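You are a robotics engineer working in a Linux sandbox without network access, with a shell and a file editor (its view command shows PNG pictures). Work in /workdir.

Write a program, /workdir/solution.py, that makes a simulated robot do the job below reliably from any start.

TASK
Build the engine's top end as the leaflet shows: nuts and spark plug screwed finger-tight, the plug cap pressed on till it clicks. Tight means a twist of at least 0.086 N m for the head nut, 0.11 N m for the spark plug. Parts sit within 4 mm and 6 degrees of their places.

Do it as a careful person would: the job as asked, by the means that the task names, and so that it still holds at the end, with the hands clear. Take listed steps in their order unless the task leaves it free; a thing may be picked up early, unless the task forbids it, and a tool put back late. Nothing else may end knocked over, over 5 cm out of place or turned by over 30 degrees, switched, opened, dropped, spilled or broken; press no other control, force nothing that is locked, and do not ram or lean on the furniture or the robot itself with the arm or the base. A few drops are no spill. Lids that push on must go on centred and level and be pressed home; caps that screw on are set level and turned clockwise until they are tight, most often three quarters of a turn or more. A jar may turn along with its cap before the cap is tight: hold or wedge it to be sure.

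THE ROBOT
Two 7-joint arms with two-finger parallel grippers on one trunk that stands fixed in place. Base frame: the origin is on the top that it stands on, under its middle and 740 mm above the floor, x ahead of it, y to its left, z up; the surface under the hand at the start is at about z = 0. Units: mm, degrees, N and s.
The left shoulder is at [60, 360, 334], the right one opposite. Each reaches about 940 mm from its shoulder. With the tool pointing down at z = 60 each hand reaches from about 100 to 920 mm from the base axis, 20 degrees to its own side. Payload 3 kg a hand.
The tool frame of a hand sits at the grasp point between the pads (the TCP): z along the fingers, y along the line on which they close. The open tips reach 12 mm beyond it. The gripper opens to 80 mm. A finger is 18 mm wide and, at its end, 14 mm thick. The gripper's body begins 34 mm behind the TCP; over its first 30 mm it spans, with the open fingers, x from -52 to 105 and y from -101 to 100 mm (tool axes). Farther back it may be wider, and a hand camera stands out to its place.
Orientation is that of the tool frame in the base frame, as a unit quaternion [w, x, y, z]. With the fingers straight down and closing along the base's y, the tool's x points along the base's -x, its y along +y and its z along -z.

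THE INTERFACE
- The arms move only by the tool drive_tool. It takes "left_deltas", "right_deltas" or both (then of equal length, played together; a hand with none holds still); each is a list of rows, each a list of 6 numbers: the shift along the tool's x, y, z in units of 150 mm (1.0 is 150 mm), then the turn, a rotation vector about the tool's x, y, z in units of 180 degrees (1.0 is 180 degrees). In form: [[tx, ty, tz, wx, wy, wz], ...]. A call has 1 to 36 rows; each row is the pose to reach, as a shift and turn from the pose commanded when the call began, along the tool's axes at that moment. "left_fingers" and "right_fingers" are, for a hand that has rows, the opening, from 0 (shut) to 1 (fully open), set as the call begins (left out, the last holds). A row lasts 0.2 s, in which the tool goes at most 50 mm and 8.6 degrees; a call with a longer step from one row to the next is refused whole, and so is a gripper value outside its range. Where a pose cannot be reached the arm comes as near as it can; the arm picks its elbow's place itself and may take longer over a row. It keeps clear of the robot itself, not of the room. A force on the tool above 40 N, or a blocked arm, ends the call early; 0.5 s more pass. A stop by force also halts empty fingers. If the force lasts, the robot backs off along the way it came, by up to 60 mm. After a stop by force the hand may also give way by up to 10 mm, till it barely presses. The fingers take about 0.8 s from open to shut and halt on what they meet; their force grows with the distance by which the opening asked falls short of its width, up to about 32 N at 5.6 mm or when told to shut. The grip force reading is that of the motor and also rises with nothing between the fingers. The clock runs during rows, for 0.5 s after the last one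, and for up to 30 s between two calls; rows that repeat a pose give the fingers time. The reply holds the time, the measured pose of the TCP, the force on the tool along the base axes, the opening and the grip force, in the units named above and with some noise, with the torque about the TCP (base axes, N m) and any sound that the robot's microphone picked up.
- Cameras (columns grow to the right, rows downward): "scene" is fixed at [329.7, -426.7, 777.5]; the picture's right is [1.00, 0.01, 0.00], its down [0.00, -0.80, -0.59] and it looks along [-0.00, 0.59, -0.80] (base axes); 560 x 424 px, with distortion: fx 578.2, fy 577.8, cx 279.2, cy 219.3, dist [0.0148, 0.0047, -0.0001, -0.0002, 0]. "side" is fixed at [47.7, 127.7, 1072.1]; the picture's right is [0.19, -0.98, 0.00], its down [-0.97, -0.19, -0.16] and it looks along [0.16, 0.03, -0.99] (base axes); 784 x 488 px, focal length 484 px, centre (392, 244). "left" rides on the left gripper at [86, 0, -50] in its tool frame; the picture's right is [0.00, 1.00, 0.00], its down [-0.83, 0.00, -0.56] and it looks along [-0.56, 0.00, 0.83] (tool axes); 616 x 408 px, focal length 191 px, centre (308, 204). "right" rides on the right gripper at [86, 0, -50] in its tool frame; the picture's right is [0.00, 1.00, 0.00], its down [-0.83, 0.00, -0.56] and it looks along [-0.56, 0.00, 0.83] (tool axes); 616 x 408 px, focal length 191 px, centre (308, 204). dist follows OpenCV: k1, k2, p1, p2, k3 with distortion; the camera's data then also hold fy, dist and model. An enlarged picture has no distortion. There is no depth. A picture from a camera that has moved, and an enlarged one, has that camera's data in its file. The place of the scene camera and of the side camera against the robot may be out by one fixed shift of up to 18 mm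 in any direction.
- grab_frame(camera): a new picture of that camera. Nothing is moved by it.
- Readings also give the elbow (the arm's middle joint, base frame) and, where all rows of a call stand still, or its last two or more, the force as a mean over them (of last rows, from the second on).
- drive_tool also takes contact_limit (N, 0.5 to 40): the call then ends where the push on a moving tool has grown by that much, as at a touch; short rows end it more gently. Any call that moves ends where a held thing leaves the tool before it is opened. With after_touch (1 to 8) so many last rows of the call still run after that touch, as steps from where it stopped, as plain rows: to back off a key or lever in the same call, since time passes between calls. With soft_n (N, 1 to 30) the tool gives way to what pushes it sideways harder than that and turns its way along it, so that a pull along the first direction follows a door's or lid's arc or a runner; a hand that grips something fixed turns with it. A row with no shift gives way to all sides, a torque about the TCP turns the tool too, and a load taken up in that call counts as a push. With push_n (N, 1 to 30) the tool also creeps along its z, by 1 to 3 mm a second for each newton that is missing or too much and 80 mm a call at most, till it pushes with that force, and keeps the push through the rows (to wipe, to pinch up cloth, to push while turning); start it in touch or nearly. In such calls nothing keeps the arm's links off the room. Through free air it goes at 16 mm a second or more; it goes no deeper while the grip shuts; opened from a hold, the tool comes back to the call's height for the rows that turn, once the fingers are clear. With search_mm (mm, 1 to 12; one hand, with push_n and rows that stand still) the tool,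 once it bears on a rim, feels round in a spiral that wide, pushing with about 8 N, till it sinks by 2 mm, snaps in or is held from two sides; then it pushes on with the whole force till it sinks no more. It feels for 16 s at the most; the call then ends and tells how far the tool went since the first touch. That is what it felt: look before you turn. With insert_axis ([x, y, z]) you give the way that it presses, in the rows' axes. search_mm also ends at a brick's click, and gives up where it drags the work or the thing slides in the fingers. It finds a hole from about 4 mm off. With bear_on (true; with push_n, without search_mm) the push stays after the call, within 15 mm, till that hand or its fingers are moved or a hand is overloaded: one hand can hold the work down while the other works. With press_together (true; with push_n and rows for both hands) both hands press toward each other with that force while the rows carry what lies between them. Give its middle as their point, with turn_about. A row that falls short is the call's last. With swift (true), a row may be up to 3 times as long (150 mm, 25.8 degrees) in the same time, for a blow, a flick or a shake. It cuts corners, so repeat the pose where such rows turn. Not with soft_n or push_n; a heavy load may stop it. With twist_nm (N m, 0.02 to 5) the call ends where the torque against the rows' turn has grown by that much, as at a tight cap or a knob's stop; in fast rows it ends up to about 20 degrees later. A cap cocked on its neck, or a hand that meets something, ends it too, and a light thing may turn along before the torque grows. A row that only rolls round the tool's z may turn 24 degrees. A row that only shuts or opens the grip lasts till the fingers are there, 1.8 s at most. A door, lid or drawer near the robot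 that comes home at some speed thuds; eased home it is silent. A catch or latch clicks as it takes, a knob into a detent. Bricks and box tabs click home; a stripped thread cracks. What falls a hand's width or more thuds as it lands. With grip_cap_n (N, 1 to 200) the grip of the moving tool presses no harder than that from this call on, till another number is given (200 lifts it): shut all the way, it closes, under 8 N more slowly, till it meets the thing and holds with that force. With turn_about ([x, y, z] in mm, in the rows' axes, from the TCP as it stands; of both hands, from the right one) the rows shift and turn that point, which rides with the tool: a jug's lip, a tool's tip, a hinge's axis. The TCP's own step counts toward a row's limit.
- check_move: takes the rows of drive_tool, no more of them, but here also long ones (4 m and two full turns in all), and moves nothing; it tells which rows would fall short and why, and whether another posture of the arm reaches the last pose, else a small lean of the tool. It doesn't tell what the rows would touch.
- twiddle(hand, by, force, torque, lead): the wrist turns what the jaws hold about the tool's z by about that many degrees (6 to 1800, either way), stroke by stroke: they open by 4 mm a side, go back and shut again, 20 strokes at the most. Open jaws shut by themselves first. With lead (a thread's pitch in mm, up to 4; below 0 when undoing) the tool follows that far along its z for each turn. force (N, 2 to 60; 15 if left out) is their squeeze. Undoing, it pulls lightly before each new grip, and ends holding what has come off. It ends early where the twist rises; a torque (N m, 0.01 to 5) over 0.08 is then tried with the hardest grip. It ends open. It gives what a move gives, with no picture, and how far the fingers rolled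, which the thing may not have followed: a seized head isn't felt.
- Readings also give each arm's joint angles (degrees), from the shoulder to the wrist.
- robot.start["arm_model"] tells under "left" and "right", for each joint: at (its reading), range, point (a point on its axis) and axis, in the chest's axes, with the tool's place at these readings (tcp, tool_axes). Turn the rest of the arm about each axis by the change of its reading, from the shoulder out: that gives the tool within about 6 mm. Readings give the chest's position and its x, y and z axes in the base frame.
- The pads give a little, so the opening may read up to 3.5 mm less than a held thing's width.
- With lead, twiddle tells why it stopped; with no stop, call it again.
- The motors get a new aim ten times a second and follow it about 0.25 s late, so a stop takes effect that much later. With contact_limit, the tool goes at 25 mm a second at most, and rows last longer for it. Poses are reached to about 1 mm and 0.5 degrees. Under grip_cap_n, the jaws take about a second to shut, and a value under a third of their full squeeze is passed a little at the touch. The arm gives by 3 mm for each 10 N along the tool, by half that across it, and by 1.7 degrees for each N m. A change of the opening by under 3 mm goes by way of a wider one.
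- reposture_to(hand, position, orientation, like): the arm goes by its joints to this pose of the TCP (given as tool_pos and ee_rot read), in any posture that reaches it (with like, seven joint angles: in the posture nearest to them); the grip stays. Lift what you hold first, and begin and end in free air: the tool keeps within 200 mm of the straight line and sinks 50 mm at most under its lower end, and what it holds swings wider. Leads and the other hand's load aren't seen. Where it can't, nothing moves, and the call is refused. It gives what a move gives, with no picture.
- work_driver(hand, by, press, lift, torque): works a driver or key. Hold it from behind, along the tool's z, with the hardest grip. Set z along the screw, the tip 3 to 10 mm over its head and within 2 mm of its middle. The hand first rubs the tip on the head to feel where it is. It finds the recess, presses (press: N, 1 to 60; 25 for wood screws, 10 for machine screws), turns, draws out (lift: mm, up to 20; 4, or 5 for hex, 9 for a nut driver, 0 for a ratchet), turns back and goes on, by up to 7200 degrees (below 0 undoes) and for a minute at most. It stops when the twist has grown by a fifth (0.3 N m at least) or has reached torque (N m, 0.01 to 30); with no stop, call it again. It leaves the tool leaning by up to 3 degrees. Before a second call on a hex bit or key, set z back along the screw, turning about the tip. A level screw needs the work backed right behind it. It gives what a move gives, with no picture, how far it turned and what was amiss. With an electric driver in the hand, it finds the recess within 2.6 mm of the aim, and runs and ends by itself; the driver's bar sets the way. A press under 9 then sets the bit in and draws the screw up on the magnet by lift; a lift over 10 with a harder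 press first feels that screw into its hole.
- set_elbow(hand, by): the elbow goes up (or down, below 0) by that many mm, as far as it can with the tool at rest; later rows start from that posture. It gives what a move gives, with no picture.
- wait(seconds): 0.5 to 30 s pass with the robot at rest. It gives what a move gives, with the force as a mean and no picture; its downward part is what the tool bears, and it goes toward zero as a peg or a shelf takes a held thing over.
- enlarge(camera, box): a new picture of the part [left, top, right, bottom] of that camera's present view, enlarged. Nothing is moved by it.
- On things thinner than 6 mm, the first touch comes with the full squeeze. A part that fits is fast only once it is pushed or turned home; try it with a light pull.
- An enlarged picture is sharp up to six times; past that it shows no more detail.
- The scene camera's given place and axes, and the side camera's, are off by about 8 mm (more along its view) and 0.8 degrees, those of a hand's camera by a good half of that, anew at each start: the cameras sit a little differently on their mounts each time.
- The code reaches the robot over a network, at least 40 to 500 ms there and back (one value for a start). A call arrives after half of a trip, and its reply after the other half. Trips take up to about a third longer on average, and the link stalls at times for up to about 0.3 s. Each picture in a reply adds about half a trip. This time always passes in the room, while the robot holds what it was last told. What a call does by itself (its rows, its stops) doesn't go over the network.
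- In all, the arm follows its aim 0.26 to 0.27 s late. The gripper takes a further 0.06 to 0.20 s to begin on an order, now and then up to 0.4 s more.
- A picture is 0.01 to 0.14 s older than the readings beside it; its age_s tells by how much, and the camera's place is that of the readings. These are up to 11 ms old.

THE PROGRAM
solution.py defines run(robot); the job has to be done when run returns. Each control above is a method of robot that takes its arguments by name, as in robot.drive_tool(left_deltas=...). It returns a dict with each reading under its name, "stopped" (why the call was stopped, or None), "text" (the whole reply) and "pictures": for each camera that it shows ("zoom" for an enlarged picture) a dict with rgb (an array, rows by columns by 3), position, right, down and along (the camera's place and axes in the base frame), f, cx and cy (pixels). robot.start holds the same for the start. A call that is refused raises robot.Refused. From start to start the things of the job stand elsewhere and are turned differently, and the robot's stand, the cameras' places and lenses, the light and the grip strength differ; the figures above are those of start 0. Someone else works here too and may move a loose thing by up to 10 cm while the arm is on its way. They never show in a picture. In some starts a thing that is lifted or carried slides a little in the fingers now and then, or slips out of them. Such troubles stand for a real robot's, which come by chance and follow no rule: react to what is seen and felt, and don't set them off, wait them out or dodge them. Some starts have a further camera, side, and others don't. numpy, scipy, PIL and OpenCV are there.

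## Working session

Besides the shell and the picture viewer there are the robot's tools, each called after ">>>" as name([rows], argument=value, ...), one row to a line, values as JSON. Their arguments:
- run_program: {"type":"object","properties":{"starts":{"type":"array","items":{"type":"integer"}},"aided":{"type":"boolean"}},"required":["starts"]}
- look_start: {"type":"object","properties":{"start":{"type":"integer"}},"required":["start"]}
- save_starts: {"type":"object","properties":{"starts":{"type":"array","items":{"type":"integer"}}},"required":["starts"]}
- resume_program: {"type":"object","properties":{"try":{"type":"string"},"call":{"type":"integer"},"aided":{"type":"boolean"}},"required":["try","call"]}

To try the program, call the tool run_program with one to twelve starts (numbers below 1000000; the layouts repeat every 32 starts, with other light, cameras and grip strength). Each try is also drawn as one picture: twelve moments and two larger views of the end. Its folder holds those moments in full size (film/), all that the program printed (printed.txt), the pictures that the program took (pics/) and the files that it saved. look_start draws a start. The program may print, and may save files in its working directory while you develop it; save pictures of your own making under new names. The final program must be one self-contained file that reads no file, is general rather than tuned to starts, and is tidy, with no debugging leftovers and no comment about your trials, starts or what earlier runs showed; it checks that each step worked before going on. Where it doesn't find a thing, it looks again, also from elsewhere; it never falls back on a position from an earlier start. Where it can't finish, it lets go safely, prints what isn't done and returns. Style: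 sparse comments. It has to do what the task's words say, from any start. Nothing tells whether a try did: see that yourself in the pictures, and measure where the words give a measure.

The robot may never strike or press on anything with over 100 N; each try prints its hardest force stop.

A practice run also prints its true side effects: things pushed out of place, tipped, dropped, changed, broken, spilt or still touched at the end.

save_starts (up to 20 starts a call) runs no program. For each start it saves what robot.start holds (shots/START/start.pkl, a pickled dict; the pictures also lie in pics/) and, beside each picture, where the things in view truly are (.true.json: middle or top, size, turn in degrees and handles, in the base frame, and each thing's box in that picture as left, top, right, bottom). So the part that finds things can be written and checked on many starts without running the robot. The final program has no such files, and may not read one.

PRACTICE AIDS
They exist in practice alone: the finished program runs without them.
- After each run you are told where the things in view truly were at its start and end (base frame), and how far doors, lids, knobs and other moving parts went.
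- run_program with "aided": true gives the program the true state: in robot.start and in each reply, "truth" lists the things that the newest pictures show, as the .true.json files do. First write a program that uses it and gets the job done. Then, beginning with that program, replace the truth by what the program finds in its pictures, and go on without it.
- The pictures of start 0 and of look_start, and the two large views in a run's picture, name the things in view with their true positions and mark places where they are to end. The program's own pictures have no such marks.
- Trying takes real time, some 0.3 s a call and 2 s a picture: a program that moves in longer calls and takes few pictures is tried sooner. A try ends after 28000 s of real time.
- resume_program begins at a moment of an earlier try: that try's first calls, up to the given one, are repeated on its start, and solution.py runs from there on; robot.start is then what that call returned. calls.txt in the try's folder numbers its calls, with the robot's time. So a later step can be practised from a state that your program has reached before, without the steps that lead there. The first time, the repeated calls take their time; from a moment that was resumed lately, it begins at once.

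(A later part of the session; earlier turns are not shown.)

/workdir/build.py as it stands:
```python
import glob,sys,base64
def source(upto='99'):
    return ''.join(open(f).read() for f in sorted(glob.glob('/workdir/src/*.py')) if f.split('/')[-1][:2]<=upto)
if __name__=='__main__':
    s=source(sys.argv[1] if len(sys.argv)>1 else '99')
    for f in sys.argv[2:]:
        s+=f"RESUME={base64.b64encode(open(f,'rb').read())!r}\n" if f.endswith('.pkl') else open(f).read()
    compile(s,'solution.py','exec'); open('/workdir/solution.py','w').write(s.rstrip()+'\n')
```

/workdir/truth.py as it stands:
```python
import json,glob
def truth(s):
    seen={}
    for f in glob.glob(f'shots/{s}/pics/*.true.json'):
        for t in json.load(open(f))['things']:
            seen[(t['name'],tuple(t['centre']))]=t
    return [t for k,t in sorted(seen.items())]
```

```bash
cd /workdir; ls runs/029_start16 runs/029_start16/*/ | head -30; tail -40 runs/029_start16/solution.py; head -30 runs/029_start16/calls.txt | cut -c1-200; ls -t *.py | head -40; grep -l "post(100" src*/30_room.py | head; grep -h -A3 "def arm_base" src*/30_room.py | sort | uniq -c
```

```text
runs/029_start16:
calls.txt
cm.txt
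film
film.png
pics
printed.txt
solution.py

runs/029_start16/film/:
00_0s.png
01_6s.png
02_17s.png
03_23s.png
04_35s.png
05_44s.png
06_56s.png
07_63s.png
08_74s.png
09_81s.png
10_92s.png
11_95s.png

runs/029_start16/pics/:
000_left.json
000_left.png
000_right.json
000_right.png
000_scene.json
000_scene.png
        if isinstance(o,type) and globals().get(o.__name__) is o and o.__module__==Pose.__module__: return ('g',o.__name__)
        if isinstance(o,Kind): return ('k',o.name)
        if type(o).__name__=='Robot': return ('r',0)
def checkpoint(job,name):
    cell=job.cell;st=cell.state;cell.state={k:v for k,v in st.items() if k!='pictures'}
    with open(f'ck_{NCALL[0]}_{name}.pkl'.replace(' ','_'),'wb') as f: _P(f).dump((NCALL[0],job))
    cell.state=st;log('checkpoint',name)
def unpickle(data,robot):
    class U(pickle.Unpickler):
        def persistent_load(self,p): return globals()[p[1]] if p[0]=='g' else KINDS[p[1]] if p[0]=='k' else robot
    NCALL[0],job=U(io.BytesIO(data)).load()
    return job
def restore(robot):
    if 'RESUME' not in globals(): return None
    job=unpickle(base64.b64decode(RESUME),robot)
    job.cell.state.update(robot.start);CELL[0]=job.cell
    return job
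if 'Job' in globals():
    _mount=Job.mount
    def mount(self,seat):
        TAG[0]=seat.kind.name;checkpoint(self,f'{len(self.built)}');log('=====',seat.kind.name,f'real {time.time()-T0:.0f} cpu {time.process_time():.0f} mem {resource.getrusage(0).ru_maxrss>>10}');dump()
        try: return _mount(self,seat)
        except Failed as e: log('FAILED',e);raise
        finally:
            T=self.cell.state.get('truth') or []
            log('truth',[(t['name'][-6:],*self.cell.engine.local(t['centre']).round().tolist(),t['yaw'],t['tilt']) for t in T if NAMES.get(t['name'],t['name'])==seat.kind.name])
    Job.mount=mount
def run(robot):
    cell=Cell(robot);aided(cell);L,R=cell.arms;out=[]
    for arm in (R,L):
      for name,axis,az in (('leftbase',L.shoulder*vec(1,1,0),0),('leftbase',L.shoulder*vec(1,1,0),-45),('trunk',vec(0,0,0),20)):
        d=turn(Z,az)@X
        for yaw in (180,90,135):
          try: cell.go(arm,[hand_pose(axis+d*300+Z*330,az+yaw)])
          except Failed as e: out.append((arm.side,name,az,yaw,str(e)));continue
          for z in (20,70,120,170):
            rows=[arm.row(hand_pose(axis+d*r+Z*z,az+yaw)) for r in np.arange(240,60,-5)]
            r=robot.check_move(**{arm.side+'_deltas':(np.array(rows)/vec(150,150,150,180,180,180)).tolist()})
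            out.append((arm.side,name,az,yaw,z,r['text'][:700]))
    open('cm.txt','w').write('\n'.join(map(str,out)))
1 2.3 s reposture_to
2 4.5 s reposture_to
3 5.7 s drive_tool
4 5.9 s check_move
5 6.0 s check_move
6 6.2 s check_move
7 6.4 s check_move
8 10.0 s drive_tool
9 10.2 s check_move
10 10.4 s check_move
11 10.5 s check_move
12 10.7 s check_move
13 13.1 s drive_tool
14 13.2 s check_move
15 13.4 s check_move
16 13.7 s check_move
17 13.8 s check_move
18 17.5 s reposture_to
19 18.6 s drive_tool
20 18.8 s check_move
21 18.9 s check_move
22 19.1 s check_move
23 19.3 s check_move
24 22.8 s drive_tool
25 23.0 s check_move
26 23.2 s check_move
27 23.4 s check_move
28 23.6 s check_move
29 25.9 s drive_tool
30 26.1 s check_move
q6.py
e.py
q7.py
solution.py
q5.py
c4.py
dbg.py
e2.py
q4.py
e1.py
q3.py
q2.py
q1.py
v4.py
h5.py
p3.py
c6.py
p1.py
h4.py
e11.py
t18.py
t17.py
drop.py
e10.py
h3.py
t16.py
e9.py
t15.py
e8.py
h2.py
v3.py
c5.py
mock.py
e7.py
t14.py
t13.py
t12.py
e6.py
t11.py
t10.py
src/30_room.py
src_024/30_room.py
src_026/30_room.py
src_027/30_room.py
src_030/30_room.py
src_031/30_room.py
src_035/30_room.py
      8 
      7     return [post(64, 0, z - 50, x, y), post(100, 0, 158, x, y), Solid((x - 135, x + 35), (y - 96, y + 96), (0, 45), 20)]
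      1     return [post(64, 0, z - 50, x, y), post(96, 0, 158, x, y), Solid((x - 135, x + 35), (y - 96, y + 96), (0, 45), 20)]
      8     x, y, z = shoulder
      7 --
      8 def arm_base(shoulder):
```

```bash
cd /workdir; python3 - <<'E'
import re
for l in open('runs/029_start16/cm.txt'):
    if 'leftbase' in l: print(l[:420].strip())
E
```

```text
('right', 'leftbase', 0, 180, 'the right arm does not reach [360. 360. 330.]')
('right', 'leftbase', 0, 90, 'the right arm does not reach [360. 360. 330.]')
('right', 'leftbase', 0, 135, 'the right arm does not reach [360. 360. 330.]')
('right', 'leftbase', -45, 180, 20, "right hand would fall short: row 19, 20, 21, 22, 23, 24, 25, 26, 27, 28, 29, 30, 31, 32, 33, 34, 35, 36 (row 19: the arm would meet the robot's body; short by 7.0 mm and 0.0 degrees; no clear posture reaches the last pose from here)")
('right', 'leftbase', -45, 180, 70, 'right hand would fall short: row 15, 16, 17, 18, 19, 20, 21, 22, 23, 24, 25, 26, 27, 28, 29, 30, 31, 32, 33, 34, 35, 36 (row 15: the arm would meet the other arm; short by 5.0 mm and 0.0 degrees; no clear posture reaches the last pose from here)')
('right', 'leftbase', -45, 180, 120, 'right hand would fall short: row 13, 14, 15, 16, 17, 18, 19, 20, 21, 22, 23, 24, 25, 26, 27, 28, 29, 30, 31, 32, 33, 34, 35, 36 (row 13: the arm would meet the other arm; short by 3.0 mm and 0.0 degrees; no clear posture reaches the last pose from here)')
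('right', 'leftbase', -45, 180, 170, 'right hand would fall short: row 13, 14, 15, 16, 17, 18, 19, 20, 21, 22, 23, 24, 25, 26, 27, 28, 29, 30, 31, 32, 33, 34, 35, 36 (row 13: the arm would meet the other arm; short by 4.0 mm and 0.0 degrees; no clear posture reaches the last pose from here)')
('right', 'leftbase', -45, 90, 20, "right hand would fall short: row 8, 9, 10, 11, 12, 13, 14, 15, 16, 17, 18, 19, 20, 21, 22, 23, 24, 25, 26, 27, 28, 29, 30, 31, 32, 33, 34, 35, 36 (row 8: the arm would meet the robot's body; short by 4.0 mm and 0.0 degrees; no clear posture reaches the last pose from here)")
('right', 'leftbase', -45, 90, 70, "right hand would fall short: row 9, 10, 11, 12, 13, 14, 15, 16, 17, 18, 19, 20, 21, 22, 23, 24, 25, 26, 27, 28, 29, 30, 31, 32, 33, 34, 35, 36 (row 9: the arm would meet the robot's body; short by 8.0 mm and 0.0 degrees; no clear posture reaches the last pose from here)")
('right', 'leftbase', -45, 90, 120, 'right hand would fall short: row 13, 14, 15, 16, 17, 18, 19, 20, 21, 22, 23, 24, 25, 26, 27, 28, 29, 30, 31, 32, 33, 34, 35, 36 (row 13: the arm would meet the other arm; short by 4.0 mm and 0.0 degrees; no clear posture reaches the last pose from here)')
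('right', 'leftbase', -45, 90, 170, 'right hand would fall short: row 12, 13, 14, 15, 16, 17, 18, 19, 20, 21, 22, 23, 24, 25, 26, 27, 28, 29, 30, 31, 32, 33, 34, 35, 36 (row 12: the arm would meet the other arm; short by 4.0 mm and 0.0 degrees; no clear posture reaches the last pose from here)')
('right', 'leftbase', -45, 135, 20, "right hand would fall short: row 16, 17, 18, 19, 20, 21, 22, 23, 24, 25, 26, 27, 28, 29, 30, 31, 32, 33, 34, 35, 36 (row 16: the arm would meet the robot's body; short by 3.0 mm and 0.0 degrees; no clear posture reaches the last pose from here)")
('right', 'leftbase', -45, 135, 70, 'right hand would fall short: row 15, 16, 17, 18, 19, 20, 21, 22, 23, 24, 25, 26, 27, 28, 29, 30, 31, 32, 33, 34, 35, 36 (row 15: the arm would meet the other arm; short by 5.0 mm and 0.0 degrees; no clear posture reaches the last pose from here)')
('right', 'leftbase', -45, 135, 120, 'right hand would fall short: row 13, 14, 15, 16, 17, 18, 19, 20, 21, 22, 23, 24, 25, 26, 27, 28, 29, 30, 31, 32, 33, 34, 35, 36 (row 13: the arm would meet the other arm; short by 4.0 mm and 0.0 degrees; no clear posture reaches the last pose from here)')
('right', 'leftbase', -45, 135, 170, 'right hand would fall short: row 13, 14, 15, 16, 17, 18, 19, 20, 21, 22, 23, 24, 25, 26, 27, 28, 29, 30, 31, 32, 33, 34, 35, 36 (row 13: the arm would meet the other arm; short by 5.0 mm and 0.0 degrees; no clear posture reaches the last pose from here)')
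('left', 'leftbase', 0, 180, 20, "left hand would fall short: row 1, 2, 3, 4, 5, 6, 7, 8, 9, 10, 11, 12, 13, 14, 15, 16, 17, 18, 19, 20, 21, 22, 23, 24, 25, 26, 27, 28, 29, 30, 31, 32, 33, 34, 35, 36 (row 1: the arm would meet the robot's body; short by 158.0 mm and 0.0 degrees; no clear posture reaches the last pose from here)")
('left', 'leftbase', 0, 180, 70, "left hand would fall short: row 1, 2, 3, 4, 5, 6, 7, 8, 9, 10, 11, 12, 13, 14, 15, 16, 17, 18, 19, 20, 21, 22, 23, 24, 25, 26, 27, 28, 29, 30, 31, 32, 33, 34, 35, 36 (row 1: the arm would meet the robot's body; short by 121.0 mm and 0.0 degrees; no clear posture reaches the last pose from here)")
('left', 'leftbase', 0, 180, 120, "left hand would fall short: row 1, 2, 3, 4, 5, 6, 7, 8, 9, 10, 11, 12, 13, 14, 15, 16, 17, 18, 19, 20, 21, 22, 23, 24, 25, 26, 27, 28, 29, 30, 31, 32, 33, 34, 35, 36 (row 1: the arm would meet the robot's body; short by 76.0 mm and 0.0 degrees; no clear posture reaches the last pose from here)")
('left', 'leftbase', 0, 180, 170, "left hand would fall short: row 1, 2, 3, 4, 5, 6, 7, 8, 9, 10, 11, 12, 13, 14, 15, 16, 17, 18, 19, 20, 21, 22, 23, 24, 25, 26, 27, 28, 29, 30, 31, 32, 33, 34, 35, 36 (row 1: the arm would meet the robot's body; short by 41.0 mm and 0.0 degrees; no clear posture reaches the last pose from here)")
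('left', 'leftbase', 0, 90, 20, "left hand would fall short: row 1, 2, 3, 4, 5, 6, 7, 8, 9, 10, 11, 12, 13, 14, 15, 16, 17, 18, 19, 20, 21, 22, 23, 24, 25, 26, 27, 28, 29, 30, 31, 32, 33, 34, 35, 36 (row 1: the arm would meet the robot's body; short by 136.0 mm and 0.0 degrees; no clear posture reaches the last pose from here)")
('left', 'leftbase', 0, 90, 70, "left hand would fall short: row 1, 2, 3, 4, 5, 6, 7, 8, 9, 10, 11, 12, 13, 14, 15, 16, 17, 18, 19, 20, 21, 22, 23, 24, 25, 26, 27, 28, 29, 30, 31, 32, 33, 34, 35, 36 (row 1: the arm would meet the robot's body; short by 110.0 mm and 0.0 degrees; no clear posture reaches the last pose from here)")
('left', 'leftbase', 0, 90, 120, "left hand would fall short: row 1, 2, 3, 4, 5, 6, 7, 8, 9, 10, 11, 12, 13, 14, 15, 16, 17, 18, 19, 20, 21, 22, 23, 24, 25, 26, 27, 28, 29, 30, 31, 32, 33, 34, 35, 36 (row 1: the arm would meet the robot's body; short by 78.0 mm and 0.0 degrees; no clear posture reaches the last pose from here)")
('left', 'leftbase', 0, 90, 170, "left hand would fall short: row 1, 2, 3, 4, 5, 6, 7, 8, 9, 10, 11, 12, 13, 14, 15, 16, 17, 18, 19, 20, 21, 22, 23, 24, 25, 26, 27, 28, 29, 30, 31, 32, 33, 34, 35, 36 (row 1: the arm would meet the robot's body; short by 45.0 mm and 0.0 degrees; no clear posture reaches the last pose from here)")
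('left', 'leftbase', 0, 135, 20, "left hand would fall short: row 1, 2, 3, 4, 5, 6, 7, 8, 9, 10, 11, 12, 13, 14, 15, 16, 17, 18, 19, 20, 21, 22, 23, 24, 25, 26, 27, 28, 29, 30, 31, 32, 33, 34, 35, 36 (row 1: the arm would meet the robot's body; short by 136.0 mm and 0.0 degrees; no clear posture reaches the last pose from here)")
('left', 'leftbase', 0, 135, 70, "left hand would fall short: row 1, 2, 3, 4, 5, 6, 7, 8, 9, 10, 11, 12, 13, 14, 15, 16, 17, 18, 19, 20, 21, 22, 23, 24, 25, 26, 27, 28, 29, 30, 31, 32, 33, 34, 35, 36 (row 1: the arm would meet the robot's body; short by 110.0 mm and 0.0 degrees; no clear posture reaches the last pose from here)")
('left', 'leftbase', 0, 135, 120, "left hand would fall short: row 1, 2, 3, 4, 5, 6, 7, 8, 9, 10, 11, 12, 13, 14, 15, 16, 17, 18, 19, 20, 21, 22, 23, 24, 25, 26, 27, 28, 29, 30, 31, 32, 33, 34, 35, 36 (row 1: the arm would meet the robot's body; short by 78.0 mm and 0.0 degrees; no clear posture reaches the last pose from here)")
('left', 'leftbase', 0, 135, 170, "left hand would fall short: row 1, 2, 3, 4, 5, 6, 7, 8, 9, 10, 11, 12, 13, 14, 15, 16, 17, 18, 19, 20, 21, 22, 23, 24, 25, 26, 27, 28, 29, 30, 31, 32, 33, 34, 35, 36 (row 1: the arm would meet the robot's body; short by 45.0 mm and 0.0 degrees; no clear posture reaches the last pose from here)")
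('left', 'leftbase', -45, 180, 20, "left hand would fall short: row 1, 2, 3, 4, 5, 6, 7, 8, 9, 10, 11, 12, 13, 14, 15, 16, 17, 18, 19, 20, 21, 22, 23, 24, 25, 26, 27, 28, 29, 30, 31, 32, 33, 34, 35, 36 (row 1: the arm would meet the robot's body; short by 156.0 mm and 0.0 degrees; no clear posture reaches the last pose from here)")
('left', 'leftbase', -45, 180, 70, "left hand would fall short: row 1, 2, 3, 4, 5, 6, 7, 8, 9, 10, 11, 12, 13, 14, 15, 16, 17, 18, 19, 20, 21, 22, 23, 24, 25, 26, 27, 28, 29, 30, 31, 32, 33, 34, 35, 36 (row 1: the arm would meet the robot's body; short by 115.0 mm and 0.0 degrees; no clear posture reaches the last pose from here)")
('left', 'leftbase', -45, 180, 120, "left hand would fall short: row 1, 2, 3, 4, 5, 6, 7, 8, 9, 10, 11, 12, 13, 14, 15, 16, 17, 18, 19, 20, 21, 22, 23, 24, 25, 26, 27, 28, 29, 30, 31, 32, 33, 34, 35, 36 (row 1: the arm would meet the robot's body; short by 76.0 mm and 0.0 degrees; no clear posture reaches the last pose from here)")
('left', 'leftbase', -45, 180, 170, "left hand would fall short: row 1, 2, 3, 4, 5, 6, 7, 8, 9, 10, 11, 12, 13, 14, 15, 16, 17, 18, 19, 20, 21, 22, 23, 24, 25, 26, 27, 28, 29, 30, 31, 32, 33, 34, 35, 36 (row 1: the arm would meet the robot's body; short by 38.0 mm and 0.0 degrees; no clear posture reaches the last pose from here)")
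('left', 'leftbase', -45, 90, 20, "left hand would fall short: row 9, 10, 11, 12, 13, 14, 15, 16, 17, 18, 19, 20, 21, 22, 23, 24, 25, 26, 27, 28, 29, 30, 31, 32, 33, 34, 35, 36 (row 9: the arm would meet the robot's body; short by 6.0 mm and 0.0 degrees; no clear posture reaches the last pose from here)")
('left', 'leftbase', -45, 90, 70, 'left hand would fall short: row 1, 2, 3, 4, 5, 6, 7, 8, 9, 10, 11, 12, 13, 14, 15, 16, 17, 18, 19, 20, 21, 22, 23, 24, 25, 26, 27, 28, 29, 30, 31, 32, 33, 34, 35, 36 (row 1: joint 2, 4 at its end (1 is at the shoulder); short by 75.0 mm and 0.0 degrees; no clear posture reaches the last pose from here)')
('left', 'leftbase', -45, 90, 120, 'left hand would fall short: row 1, 2, 3, 4, 5, 6, 7, 8, 9, 10, 11, 12, 13, 14, 15, 16, 17, 18, 19, 20, 21, 22, 23, 24, 25, 26, 27, 28, 29, 30, 31, 32, 33, 34, 35, 36 (row 1: joint 2, 4 at its end (1 is at the shoulder); short by 45.0 mm and 0.0 degrees; no clear posture reaches the last pose from here)')
('left', 'leftbase', -45, 90, 170, 'left hand would fall short: row 1, 2, 3, 4, 5, 6, 7, 8, 9, 10, 11, 12, 13, 14, 15, 16, 17, 18, 19, 20, 21, 22, 23, 24, 25, 26, 27, 28, 29, 30, 31, 32, 33, 34, 35, 36 (row 1: joint 2, 4 at its end (1 is at the shoulder); short by 21.0 mm and 0.0 degrees; no clear posture reaches the last pose from here)')
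('left', 'leftbase', -45, 135, 20, "left hand would fall short: row 14, 15, 16, 17, 18, 19, 20, 21, 22, 23, 24, 25, 26, 27, 28, 29, 30, 31, 32, 33, 34, 35, 36 (row 14: the arm would meet the robot's body; short by 4.0 mm and 0.0 degrees; no clear posture reaches the last pose from here)")
('left', 'leftbase', -45, 135, 70, 'left hand would fall short: row 1, 2, 3, 4, 5, 6, 7, 8, 9, 10, 11, 12, 13, 14, 15, 16, 17, 18, 19, 20, 21, 22, 23, 24, 25, 26, 27, 28, 29, 30, 31, 32, 33, 34, 35, 36 (row 1: joint 2, 4 at its end (1 is at the shoulder); short by 75.0 mm and 0.0 degrees; no clear posture reaches the last pose from here)')
('left', 'leftbase', -45, 135, 120, 'left hand would fall short: row 1, 2, 3, 4, 5, 6, 7, 8, 9, 10, 11, 12, 13, 14, 15, 16, 17, 18, 19, 20, 21, 22, 23, 24, 25, 26, 27, 28, 29, 30, 31, 32, 33, 34, 35, 36 (row 1: joint 2, 4 at its end (1 is at the shoulder); short by 45.0 mm and 0.0 degrees; no clear posture reaches the last pose from here)')
('left', 'leftbase', -45, 135, 170, 'left hand would fall short: row 1, 2, 3, 4, 5, 6, 7, 8, 9, 10, 11, 12, 13, 14, 15, 16, 17, 18, 19, 20, 21, 22, 23, 24, 25, 26, 27, 28, 29, 30, 31, 32, 33, 34, 35, 36 (row 1: joint 2, 4 at its end (1 is at the shoulder); short by 21.0 mm and 0.0 degrees; no clear posture reaches the last pose from here)')
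```

```bash
cd /workdir; export OMP_NUM_THREADS=1; timeout 560 python3 mock.py 1 2>&1 | tail -5; python3 build.py 99 dbg.py c4.py
```

```text
1 built 13 calls 574 85s clashes 0 takes 15
```

>>> run_program(starts=[238,228,233,243,224,253,241,249])

```text
start 238: the program ran to its end; ended at 1904 s after 781 calls; force stops 0; side effects: none; picture: runs/036_start238/film.png
truly, at the start (base frame, mm): hollow dowel middle [118.0, 69.0, 8.0], turned -150.0 degrees; hollow dowel middle [415.0, 154.0, 8.0], turned 46.0 degrees; base gasket middle [245.0, 400.0, 19.0], turned -90.0 degrees; head gasket middle [245.0, 300.0, 19.0], turned -90.0 degrees; cylinder barrel middle [259.0, 505.0, 33.0], turned -7.0 degrees; cylinder head middle [412.0, 459.0, 12.0], turned -77.0 degrees; reed valve middle [221.0, 199.0, 25.0], turned 35.0 degrees; head nut middle [471.0, -124.0, 9.0], turned -166.0 degrees; head nut middle [224.0, 100.0, 9.0], turned -66.0 degrees; head nut middle [198.0, 7.0, 9.0], turned -175.0 degrees; head nut middle [435.0, 14.0, 9.0], turned 35.0 degrees; spark plug middle [253.0, -250.0, 36.0], turned 72.0 degrees; plug cap middle [391.0, -6.0, 9.0], turned -106.0 degrees; top end leaflet middle [590.0, 124.0, 133.0], turned -92.0 degrees
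truly, at the end (base frame, mm): hollow dowel middle [297.0, 178.0, 101.0], turned -157.0 degrees; hollow dowel middle [297.0, 132.0, 101.0], turned -138.0 degrees; base gasket middle [319.0, 155.0, 101.0], turned 90.0 degrees; head gasket middle [319.0, 155.0, 168.0], turned 89.0 degrees; cylinder barrel middle [308.0, 155.0, 135.0], turned -90.0 degrees; cylinder head middle [320.0, 155.0, 181.0], turned 90.0 degrees; reed valve middle [320.0, 70.0, 79.0], turned -90.0 degrees; head nut middle [343.0, 178.0, 202.0], turned 167.0 degrees; head nut middle [297.0, 132.0, 202.0], turned -98.0 degrees; head nut middle [343.0, 132.0, 202.0], turned 174.0 degrees; head nut middle [297.0, 178.0, 202.0], turned -15.0 degrees; spark plug middle [320.0, 155.0, 217.0], turned 73.0 degrees; plug cap middle [320.0, 155.0, 240.0], turned 151.0 degrees; top end leaflet middle [590.0, 124.0, 133.0], turned -92.0 degrees
built 13 troubles 2 real 3050 cpu 243

start 228: the program ran to its end; ended at 1734 s after 653 calls; force stops 0; side effects: none; picture: runs/036_start228/film.png
truly, at the start (base frame, mm): hollow dowel middle [207.0, -209.0, 8.0], turned 112.0 degrees; base gasket middle [245.0, 400.0, 19.0], turned -90.0 degrees; head gasket middle [245.0, 300.0, 19.0], turned -90.0 degrees; cylinder barrel middle [376.0, 317.0, 33.0], turned -1.0 degrees; cylinder head middle [385.0, 449.0, 12.0], turned 138.0 degrees; reed valve middle [220.0, -114.0, 25.0], turned 112.0 degrees; head nut middle [392.0, 89.0, 9.0], turned -115.0 degrees; head nut middle [432.0, 61.0, 9.0], turned 51.0 degrees; head nut middle [117.0, 4.0, 9.0], turned -158.0 degrees; head nut middle [103.0, -68.0, 9.0], turned -177.0 degrees; spark plug middle [385.0, -108.0, 40.0],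 turned 28.0 degrees; plug cap middle [208.0, 83.0, 25.0], turned 62.0 degrees; top end leaflet middle [597.0, 127.0, 133.0], turned -94.0 degrees
truly, at the end (base frame, mm): hollow dowel middle [297.0, 178.0, 101.0], turned -9.0 degrees; base gasket middle [320.0, 155.0, 101.0], turned -90.0 degrees; head gasket middle [320.0, 155.0, 168.0], turned 90.0 degrees; cylinder barrel middle [308.0, 155.0, 135.0], turned -90.0 degrees; cylinder head middle [320.0, 154.0, 181.0], turned 90.0 degrees; reed valve middle [320.0, 70.0, 79.0], turned -89.0 degrees; head nut middle [343.0, 178.0, 202.0], turned -123.0 degrees; head nut middle [297.0, 132.0, 202.0], turned 15.0 degrees; head nut middle [297.0, 178.0, 202.0], turned 176.0 degrees; head nut middle [343.0, 132.0, 202.0], turned 172.0 degrees; spark plug middle [320.0, 154.0, 217.0], turned 129.0 degrees; plug cap middle [320.0, 154.0, 240.0], turned 69.0 degrees; top end leaflet middle [597.0, 127.0, 133.0], turned -94.0 degrees
built 13 troubles 0 real 2870 cpu 175

start 233: the program ran to its end; ended at 1980 s after 683 calls; force stops 0; side effects: none; picture: runs/036_start233/film.png
truly, at the start (base frame, mm): hollow dowel middle [211.0, 43.0, 8.0], turned 48.0 degrees; hollow dowel middle [401.0, 222.0, 8.0], turned -97.0 degrees; base gasket middle [245.0, 400.0, 19.0], turned -90.0 degrees; head gasket middle [245.0, 300.0, 19.0], turned -90.0 degrees; cylinder barrel middle [363.0, 332.0, 33.0], turned -74.0 degrees; cylinder head middle [426.0, 476.0, 12.0], turned 130.0 degrees; reed valve middle [301.0, -230.0, 25.0], turned 25.0 degrees; head nut middle [259.0, -76.0, 9.0], turned -28.0 degrees; head nut middle [457.0, -105.0, 9.0], turned 150.0 degrees; head nut middle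 [470.0, -249.0, 9.0], turned -32.0 degrees; head nut middle [277.0, -15.0, 9.0], turned 152.0 degrees; spark plug middle [379.0, 125.0, 42.0], turned -69.0 degrees; plug cap middle [323.0, -94.0, 25.0], turned -32.0 degrees; top end leaflet middle [601.0, 160.0, 133.0], turned -83.0 degrees; damper leaflet middle [584.0, -515.0, 133.0], turned -90.0 degrees
truly, at the end (base frame, mm): base gasket middle [320.0, 156.0, 101.0], turned 91.0 degrees; head gasket middle [319.0, 155.0, 168.0], turned -90.0 degrees; cylinder barrel middle [308.0, 155.0, 135.0], turned -90.0 degrees; cylinder head middle [319.0, 155.0, 181.0], turned 90.0 degrees; reed valve middle [320.0, 71.0, 79.0], turned -90.0 degrees; head nut middle [343.0, 132.0, 202.0], turned -69.0 degrees; head nut middle [297.0, 132.0, 202.0], turned 107.0 degrees; head nut middle [343.0, 178.0, 202.0], turned -161.0 degrees; head nut middle [297.0, 178.0, 202.0], turned 116.0 degrees; spark plug middle [319.0, 155.0, 217.0], turned -56.0 degrees; plug cap middle [319.0, 155.0, 240.0], turned -31.0 degrees; top end leaflet middle [601.0, 160.0, 133.0], turned -83.0 degrees
built 13 troubles 0 real 3101 cpu 183

start 243: the program ran to its end; ended at 1771 s after 680 calls; force stops 0; side effects: none; picture: runs/036_start243/film.png
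truly, at the start (base frame, mm): hollow dowel middle [396.0, 152.0, 8.0], turned -150.0 degrees; hollow dowel middle [416.0, 524.0, 8.0], turned -133.0 degrees; base gasket middle [245.0, 800.0, 19.0], turned -90.0 degrees; head gasket middle [245.0, 700.0, 19.0], turned -90.0 degrees; cylinder barrel middle [379.0, 695.0, 33.0], turned -10.0 degrees; cylinder head middle [362.0, 829.0, 12.0], turned 142.0 degrees; reed valve middle [203.0, 587.0, 25.0], turned -14.0 degrees; head nut middle [279.0, 366.0, 9.0], turned 121.0 degrees; head nut middle [319.0, 384.0, 9.0], turned -179.0 degrees; head nut middle [434.0, 589.0, 9.0], turned -9.0 degrees; head nut middle [198.0, 297.0, 9.0], turned 24.0 degrees; spark plug middle [265.0, 241.0, 36.0], turned -161.0 degrees; plug cap middle [393.0, 191.0, 25.0], turned 124.0 degrees; damper leaflet middle [584.0, -115.0, 133.0], turned -90.0 degrees; perished bump stop middle [415.0, -65.0, 10.0], turned -90.0 degrees; scrap tray middle [325.0, 45.0, 15.0], turned -90.0 degrees
truly, at the end (base frame, mm): hollow dowel middle [297.0, 532.0, 101.0], turned -118.0 degrees; hollow dowel middle [297.0, 578.0, 101.0], turned -32.0 degrees; base gasket middle [319.0, 555.0, 101.0], turned -90.0 degrees; head gasket middle [320.0, 555.0, 168.0], turned -90.0 degrees; cylinder barrel middle [308.0, 555.0, 135.0], turned -90.0 degrees; cylinder head middle [320.0, 555.0, 181.0], turned 90.0 degrees; reed valve middle [320.0, 470.0, 79.0], turned 91.0 degrees; head nut middle [343.0, 532.0, 202.0], turned -99.0 degrees; head nut middle [297.0, 578.0, 202.0], turned -70.0 degrees; head nut middle [297.0, 532.0, 202.0], turned 136.0 degrees; head nut middle [343.0, 578.0, 202.0], turned 48.0 degrees; spark plug middle [320.0, 555.0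, 217.0], turned -166.0 degrees; plug cap middle [320.0, 555.0, 240.0], turned 153.0 degrees; top end leaflet middle [606.0, 586.0, 133.0], turned -89.0 degrees; damper leaflet middle [584.0, -115.0, 133.0], turned -90.0 degrees; new spring middle [385.0, -230.0, 59.0], turned -90.0 degrees
built 13 troubles 2 real 2896 cpu 126

start 224: the program ran to its end; ended at 1661 s after 1098 calls; force stops 0; side effects: none; picture: runs/036_start224/film.png
truly, at the start (base frame, mm): hollow dowel middle [92.0, 183.0, 8.0], turned 31.0 degrees; hollow dowel middle [128.0, -33.0, 8.0], turned 69.0 degrees; base gasket middle [245.0, 400.0, 19.0], turned -90.0 degrees; head gasket middle [245.0, 300.0, 19.0], turned -90.0 degrees; cylinder barrel middle [239.0, 516.0, 33.0], turned -159.0 degrees; cylinder head middle [402.0, 352.0, 12.0], turned 76.0 degrees; reed valve middle [167.0, 38.0, 25.0], turned 95.0 degrees; head nut middle [427.0, 130.0, 9.0], turned 156.0 degrees; head nut middle [298.0, -20.0, 9.0], turned -155.0 degrees; head nut middle [207.0, -15.0, 9.0], turned -167.0 degrees; head nut middle [265.0, -132.0, 9.0], turned -38.0 degrees; spark plug middle [402.0, 225.0, 36.0], turned -83.0 degrees; plug cap middle [284.0, 28.0, 25.0], turned 165.0 degrees; top end leaflet middle [598.0, 147.0, 133.0], turned -88.0 degrees
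truly, at the end (base frame, mm): base gasket middle [276.0, 385.0, 13.0], turned -90.0 degrees; head gasket middle [245.0, 300.0, 19.0], turned -91.0 degrees; cylinder barrel middle [108.0, 142.0, 33.0], turned -120.0 degrees; cylinder head middle [402.0, 352.0, 12.0], turned 76.0 degrees; reed valve middle [320.0, 70.0, 79.0], turned 90.0 degrees; head nut middle [427.0, 130.0, 9.0], turned 156.0 degrees; head nut middle [298.0, -20.0, 9.0], turned -155.0 degrees; head nut middle [207.0, -15.0, 9.0], turned -167.0 degrees; head nut middle [265.0, -132.0, 9.0], turned -38.0 degrees; spark plug middle [402.0, 225.0, 36.0], turned -83.0 degrees; plug cap middle [284.0, 28.0, 25.0], turned 165.0 degrees; top end leaflet middle [598.0, 147.0, 133.0], turned -88.0 degrees; scrap tray middle [325.0, -355.0, 15.0], turned -90.0 degrees
the base gasket could not be fitted
built 3 troubles 9 real 2613 cpu 445

start 253: the program ran to its end; ended at 2882 s after 1497 calls; force stops 0; side effects: none; picture: runs/036_start253/film.png
truly, at the start (base frame, mm): hollow dowel middle [217.0, 509.0, 8.0], turned 175.0 degrees; hollow dowel middle [59.0, 219.0, 8.0], turned -20.0 degrees; base gasket middle [245.0, 800.0, 19.0], turned -90.0 degrees; head gasket middle [245.0, 700.0, 19.0], turned -90.0 degrees; cylinder barrel middle [134.0, 520.0, 33.0], turned 164.0 degrees; cylinder head middle [88.0, 660.0, 12.0], turned -72.0 degrees; reed valve middle [305.0, 221.0, 25.0], turned 68.0 degrees; head nut middle [320.0, 318.0, 9.0], turned 54.0 degrees; head nut middle [413.0, 545.0, 9.0], turned 20.0 degrees; head nut middle [218.0, 594.0, 9.0], turned -175.0 degrees; head nut middle [446.0, 585.0, 9.0], turned -125.0 degrees; spark plug middle [282.0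, 278.0, 36.0], turned -173.0 degrees; plug cap middle [447.0, 284.0, 25.0], turned -105.0 degrees; damper leaflet middle [584.0, -115.0, 133.0], turned -90.0 degrees; perished bump stop middle [415.0, -65.0, 10.0], turned -90.0 degrees; scrap tray middle [325.0, 45.0, 15.0], turned -90.0 degrees
truly, at the end (base frame, mm): hollow dowel middle [296.0, 578.0, 117.0], turned -108.0 degrees; hollow dowel middle [297.0, 578.0, 101.0], turned 147.0 degrees; base gasket middle [245.0, 800.0, 19.0], turned -90.0 degrees; head gasket middle [245.0, 700.0, 19.0], turned -90.0 degrees; cylinder barrel middle [69.0, 821.0, 33.0], turned -120.0 degrees; cylinder head middle [88.0, 660.0, 12.0], turned -72.0 degrees; reed valve middle [320.0, 470.0, 79.0], turned -90.0 degrees; head nut middle [320.0, 318.0, 9.0], turned 54.0 degrees; head nut middle [338.0, 754.0, 9.0], turned 1.0 degrees; head nut middle [218.0, 594.0, 9.0], turned -175.0 degrees; head nut middle [446.0, 585.0, 9.0], turned -125.0 degrees; spark plug middle [282.0, 278.0, 36.0], turned -173.0 degrees; plug cap middle [447.0, 284.0, 25.0], turned -105.0 degrees; top end leaflet middle [596.0, 531.0, 133.0], turned -92.0 degrees; damper leaflet middle [584.0, -115.0, 133.0], turned -90.0 degrees; new spring middle [385.0, -230.0, 59.0], turned -90.0 degrees
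the dowel was not found
built 2 troubles 7 real 3812 cpu 675

start 241: the program ran to its end; ended at 1693 s after 639 calls; force stops 0; side effects: none; picture: runs/036_start241/film.png
truly, at the start (base frame, mm): hollow dowel middle [195.0, 85.0, 8.0], turned -3.0 degrees; hollow dowel middle [443.0, 46.0, 8.0], turned -14.0 degrees; base gasket middle [245.0, 400.0, 19.0], turned -90.0 degrees; head gasket middle [245.0, 300.0, 19.0], turned -90.0 degrees; cylinder barrel middle [364.0, 291.0, 33.0], turned 2.0 degrees; cylinder head middle [432.0, 449.0, 12.0], turned -63.0 degrees; reed valve middle [276.0, -257.0, 25.0], turned -7.0 degrees; head nut middle [96.0, -160.0, 9.0], turned 70.0 degrees; head nut middle [208.0, 142.0, 9.0], turned 142.0 degrees; head nut middle [195.0, -20.0, 9.0], turned -108.0 degrees; head nut middle [90.0, 72.0, 9.0], turned 8.0 degrees; spark plug middle [382.0, 30.0, 36.0], turned 28.0 degrees; plug cap middle [164.0, 29.0, 25.0], turned -154.0 degrees; top end leaflet middle [596.0, 138.0, 133.0], turned -86.0 degrees
truly, at the end (base frame, mm): hollow dowel middle [297.0, 132.0, 101.0], turned 11.0 degrees; hollow dowel middle [297.0, 178.0, 101.0], turned -53.0 degrees; base gasket middle [320.0, 155.0, 101.0], turned 90.0 degrees; head gasket middle [320.0, 156.0, 168.0], turned -90.0 degrees; cylinder barrel middle [309.0, 155.0, 135.0], turned -90.0 degrees; cylinder head middle [320.0, 155.0, 181.0], turned 90.0 degrees; reed valve middle [320.0, 70.0, 79.0], turned -90.0 degrees; head nut middle [343.0, 132.0, 202.0], turned 143.0 degrees; head nut middle [343.0, 178.0, 202.0], turned 112.0 degrees; head nut middle [297.0, 178.0, 202.0], turned -115.0 degrees; head nut middle [297.0, 132.0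, 202.0], turned -15.0 degrees; spark plug middle [320.0, 155.0, 217.0], turned 8.0 degrees; plug cap middle [320.0, 155.0, 240.0], turned -153.0 degrees; top end leaflet middle [596.0, 138.0, 133.0], turned -86.0 degrees
built 13 troubles 1 real 2933 cpu 136

start 249: the program ran to its end; ended at 1709 s after 695 calls; force stops 0; side effects: none; picture: runs/036_start249/film.png
truly, at the start (base frame, mm): hollow dowel middle [326.0, -241.0, 8.0], turned -133.0 degrees; hollow dowel middle [402.0, 78.0, 8.0], turned -75.0 degrees; base gasket middle [245.0, 400.0, 19.0], turned -90.0 degrees; head gasket middle [245.0, 300.0, 19.0], turned -90.0 degrees; cylinder barrel middle [136.0, 174.0, 33.0], turned 152.0 degrees; cylinder head middle [361.0, 373.0, 12.0], turned 39.0 degrees; reed valve middle [240.0, -96.0, 25.0], turned -39.0 degrees; head nut middle [435.0, -14.0, 9.0], turned -117.0 degrees; head nut middle [260.0, -243.0, 9.0], turned 86.0 degrees; head nut middle [268.0, -40.0, 9.0], turned -117.0 degrees; head nut middle [233.0, -30.0, 9.0], turned -56.0 degrees; spark plug middle [214.0, -156.0, 36.0], turned -23.0 degrees; plug cap middle [319.0, -128.0, 25.0], turned 166.0 degrees; top end leaflet middle [579.0, 218.0, 133.0], turned -93.0 degrees; damper leaflet middle [584.0, -515.0, 133.0], turned -90.0 degrees; perished bump stop middle [415.0, -465.0, 10.0], turned -90.0 degrees
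truly, at the end (base frame, mm): hollow dowel middle [296.0, 132.0, 101.0], turned 111.0 degrees; hollow dowel middle [297.0, 178.0, 101.0], turned 34.0 degrees; base gasket middle [319.0, 154.0, 101.0], turned -92.0 degrees; head gasket middle [320.0, 155.0, 168.0], turned 89.0 degrees; cylinder barrel middle [308.0, 155.0, 135.0], turned -90.0 degrees; cylinder head middle [320.0, 155.0, 181.0], turned -90.0 degrees; reed valve middle [320.0, 70.0, 79.0], turned -89.0 degrees; head nut middle [343.0, 178.0, 202.0], turned -133.0 degrees; head nut middle [343.0, 132.0, 202.0], turned 48.0 degrees; head nut middle [297.0, 132.0, 202.0], turned -133.0 degrees; head nut middle [297.0, 178.0, 202.0], turned -66.0 degrees; spark plug middle [320.0, 155.0, 217.0], turned -54.0 degrees; plug cap middle [320.0, 155.0, 240.0], turned 165.0 degrees; top end leaflet middle [579.0, 218.0, 133.0], turned -93.0 degrees
built 13 troubles 0 real 2772 cpu 111
```

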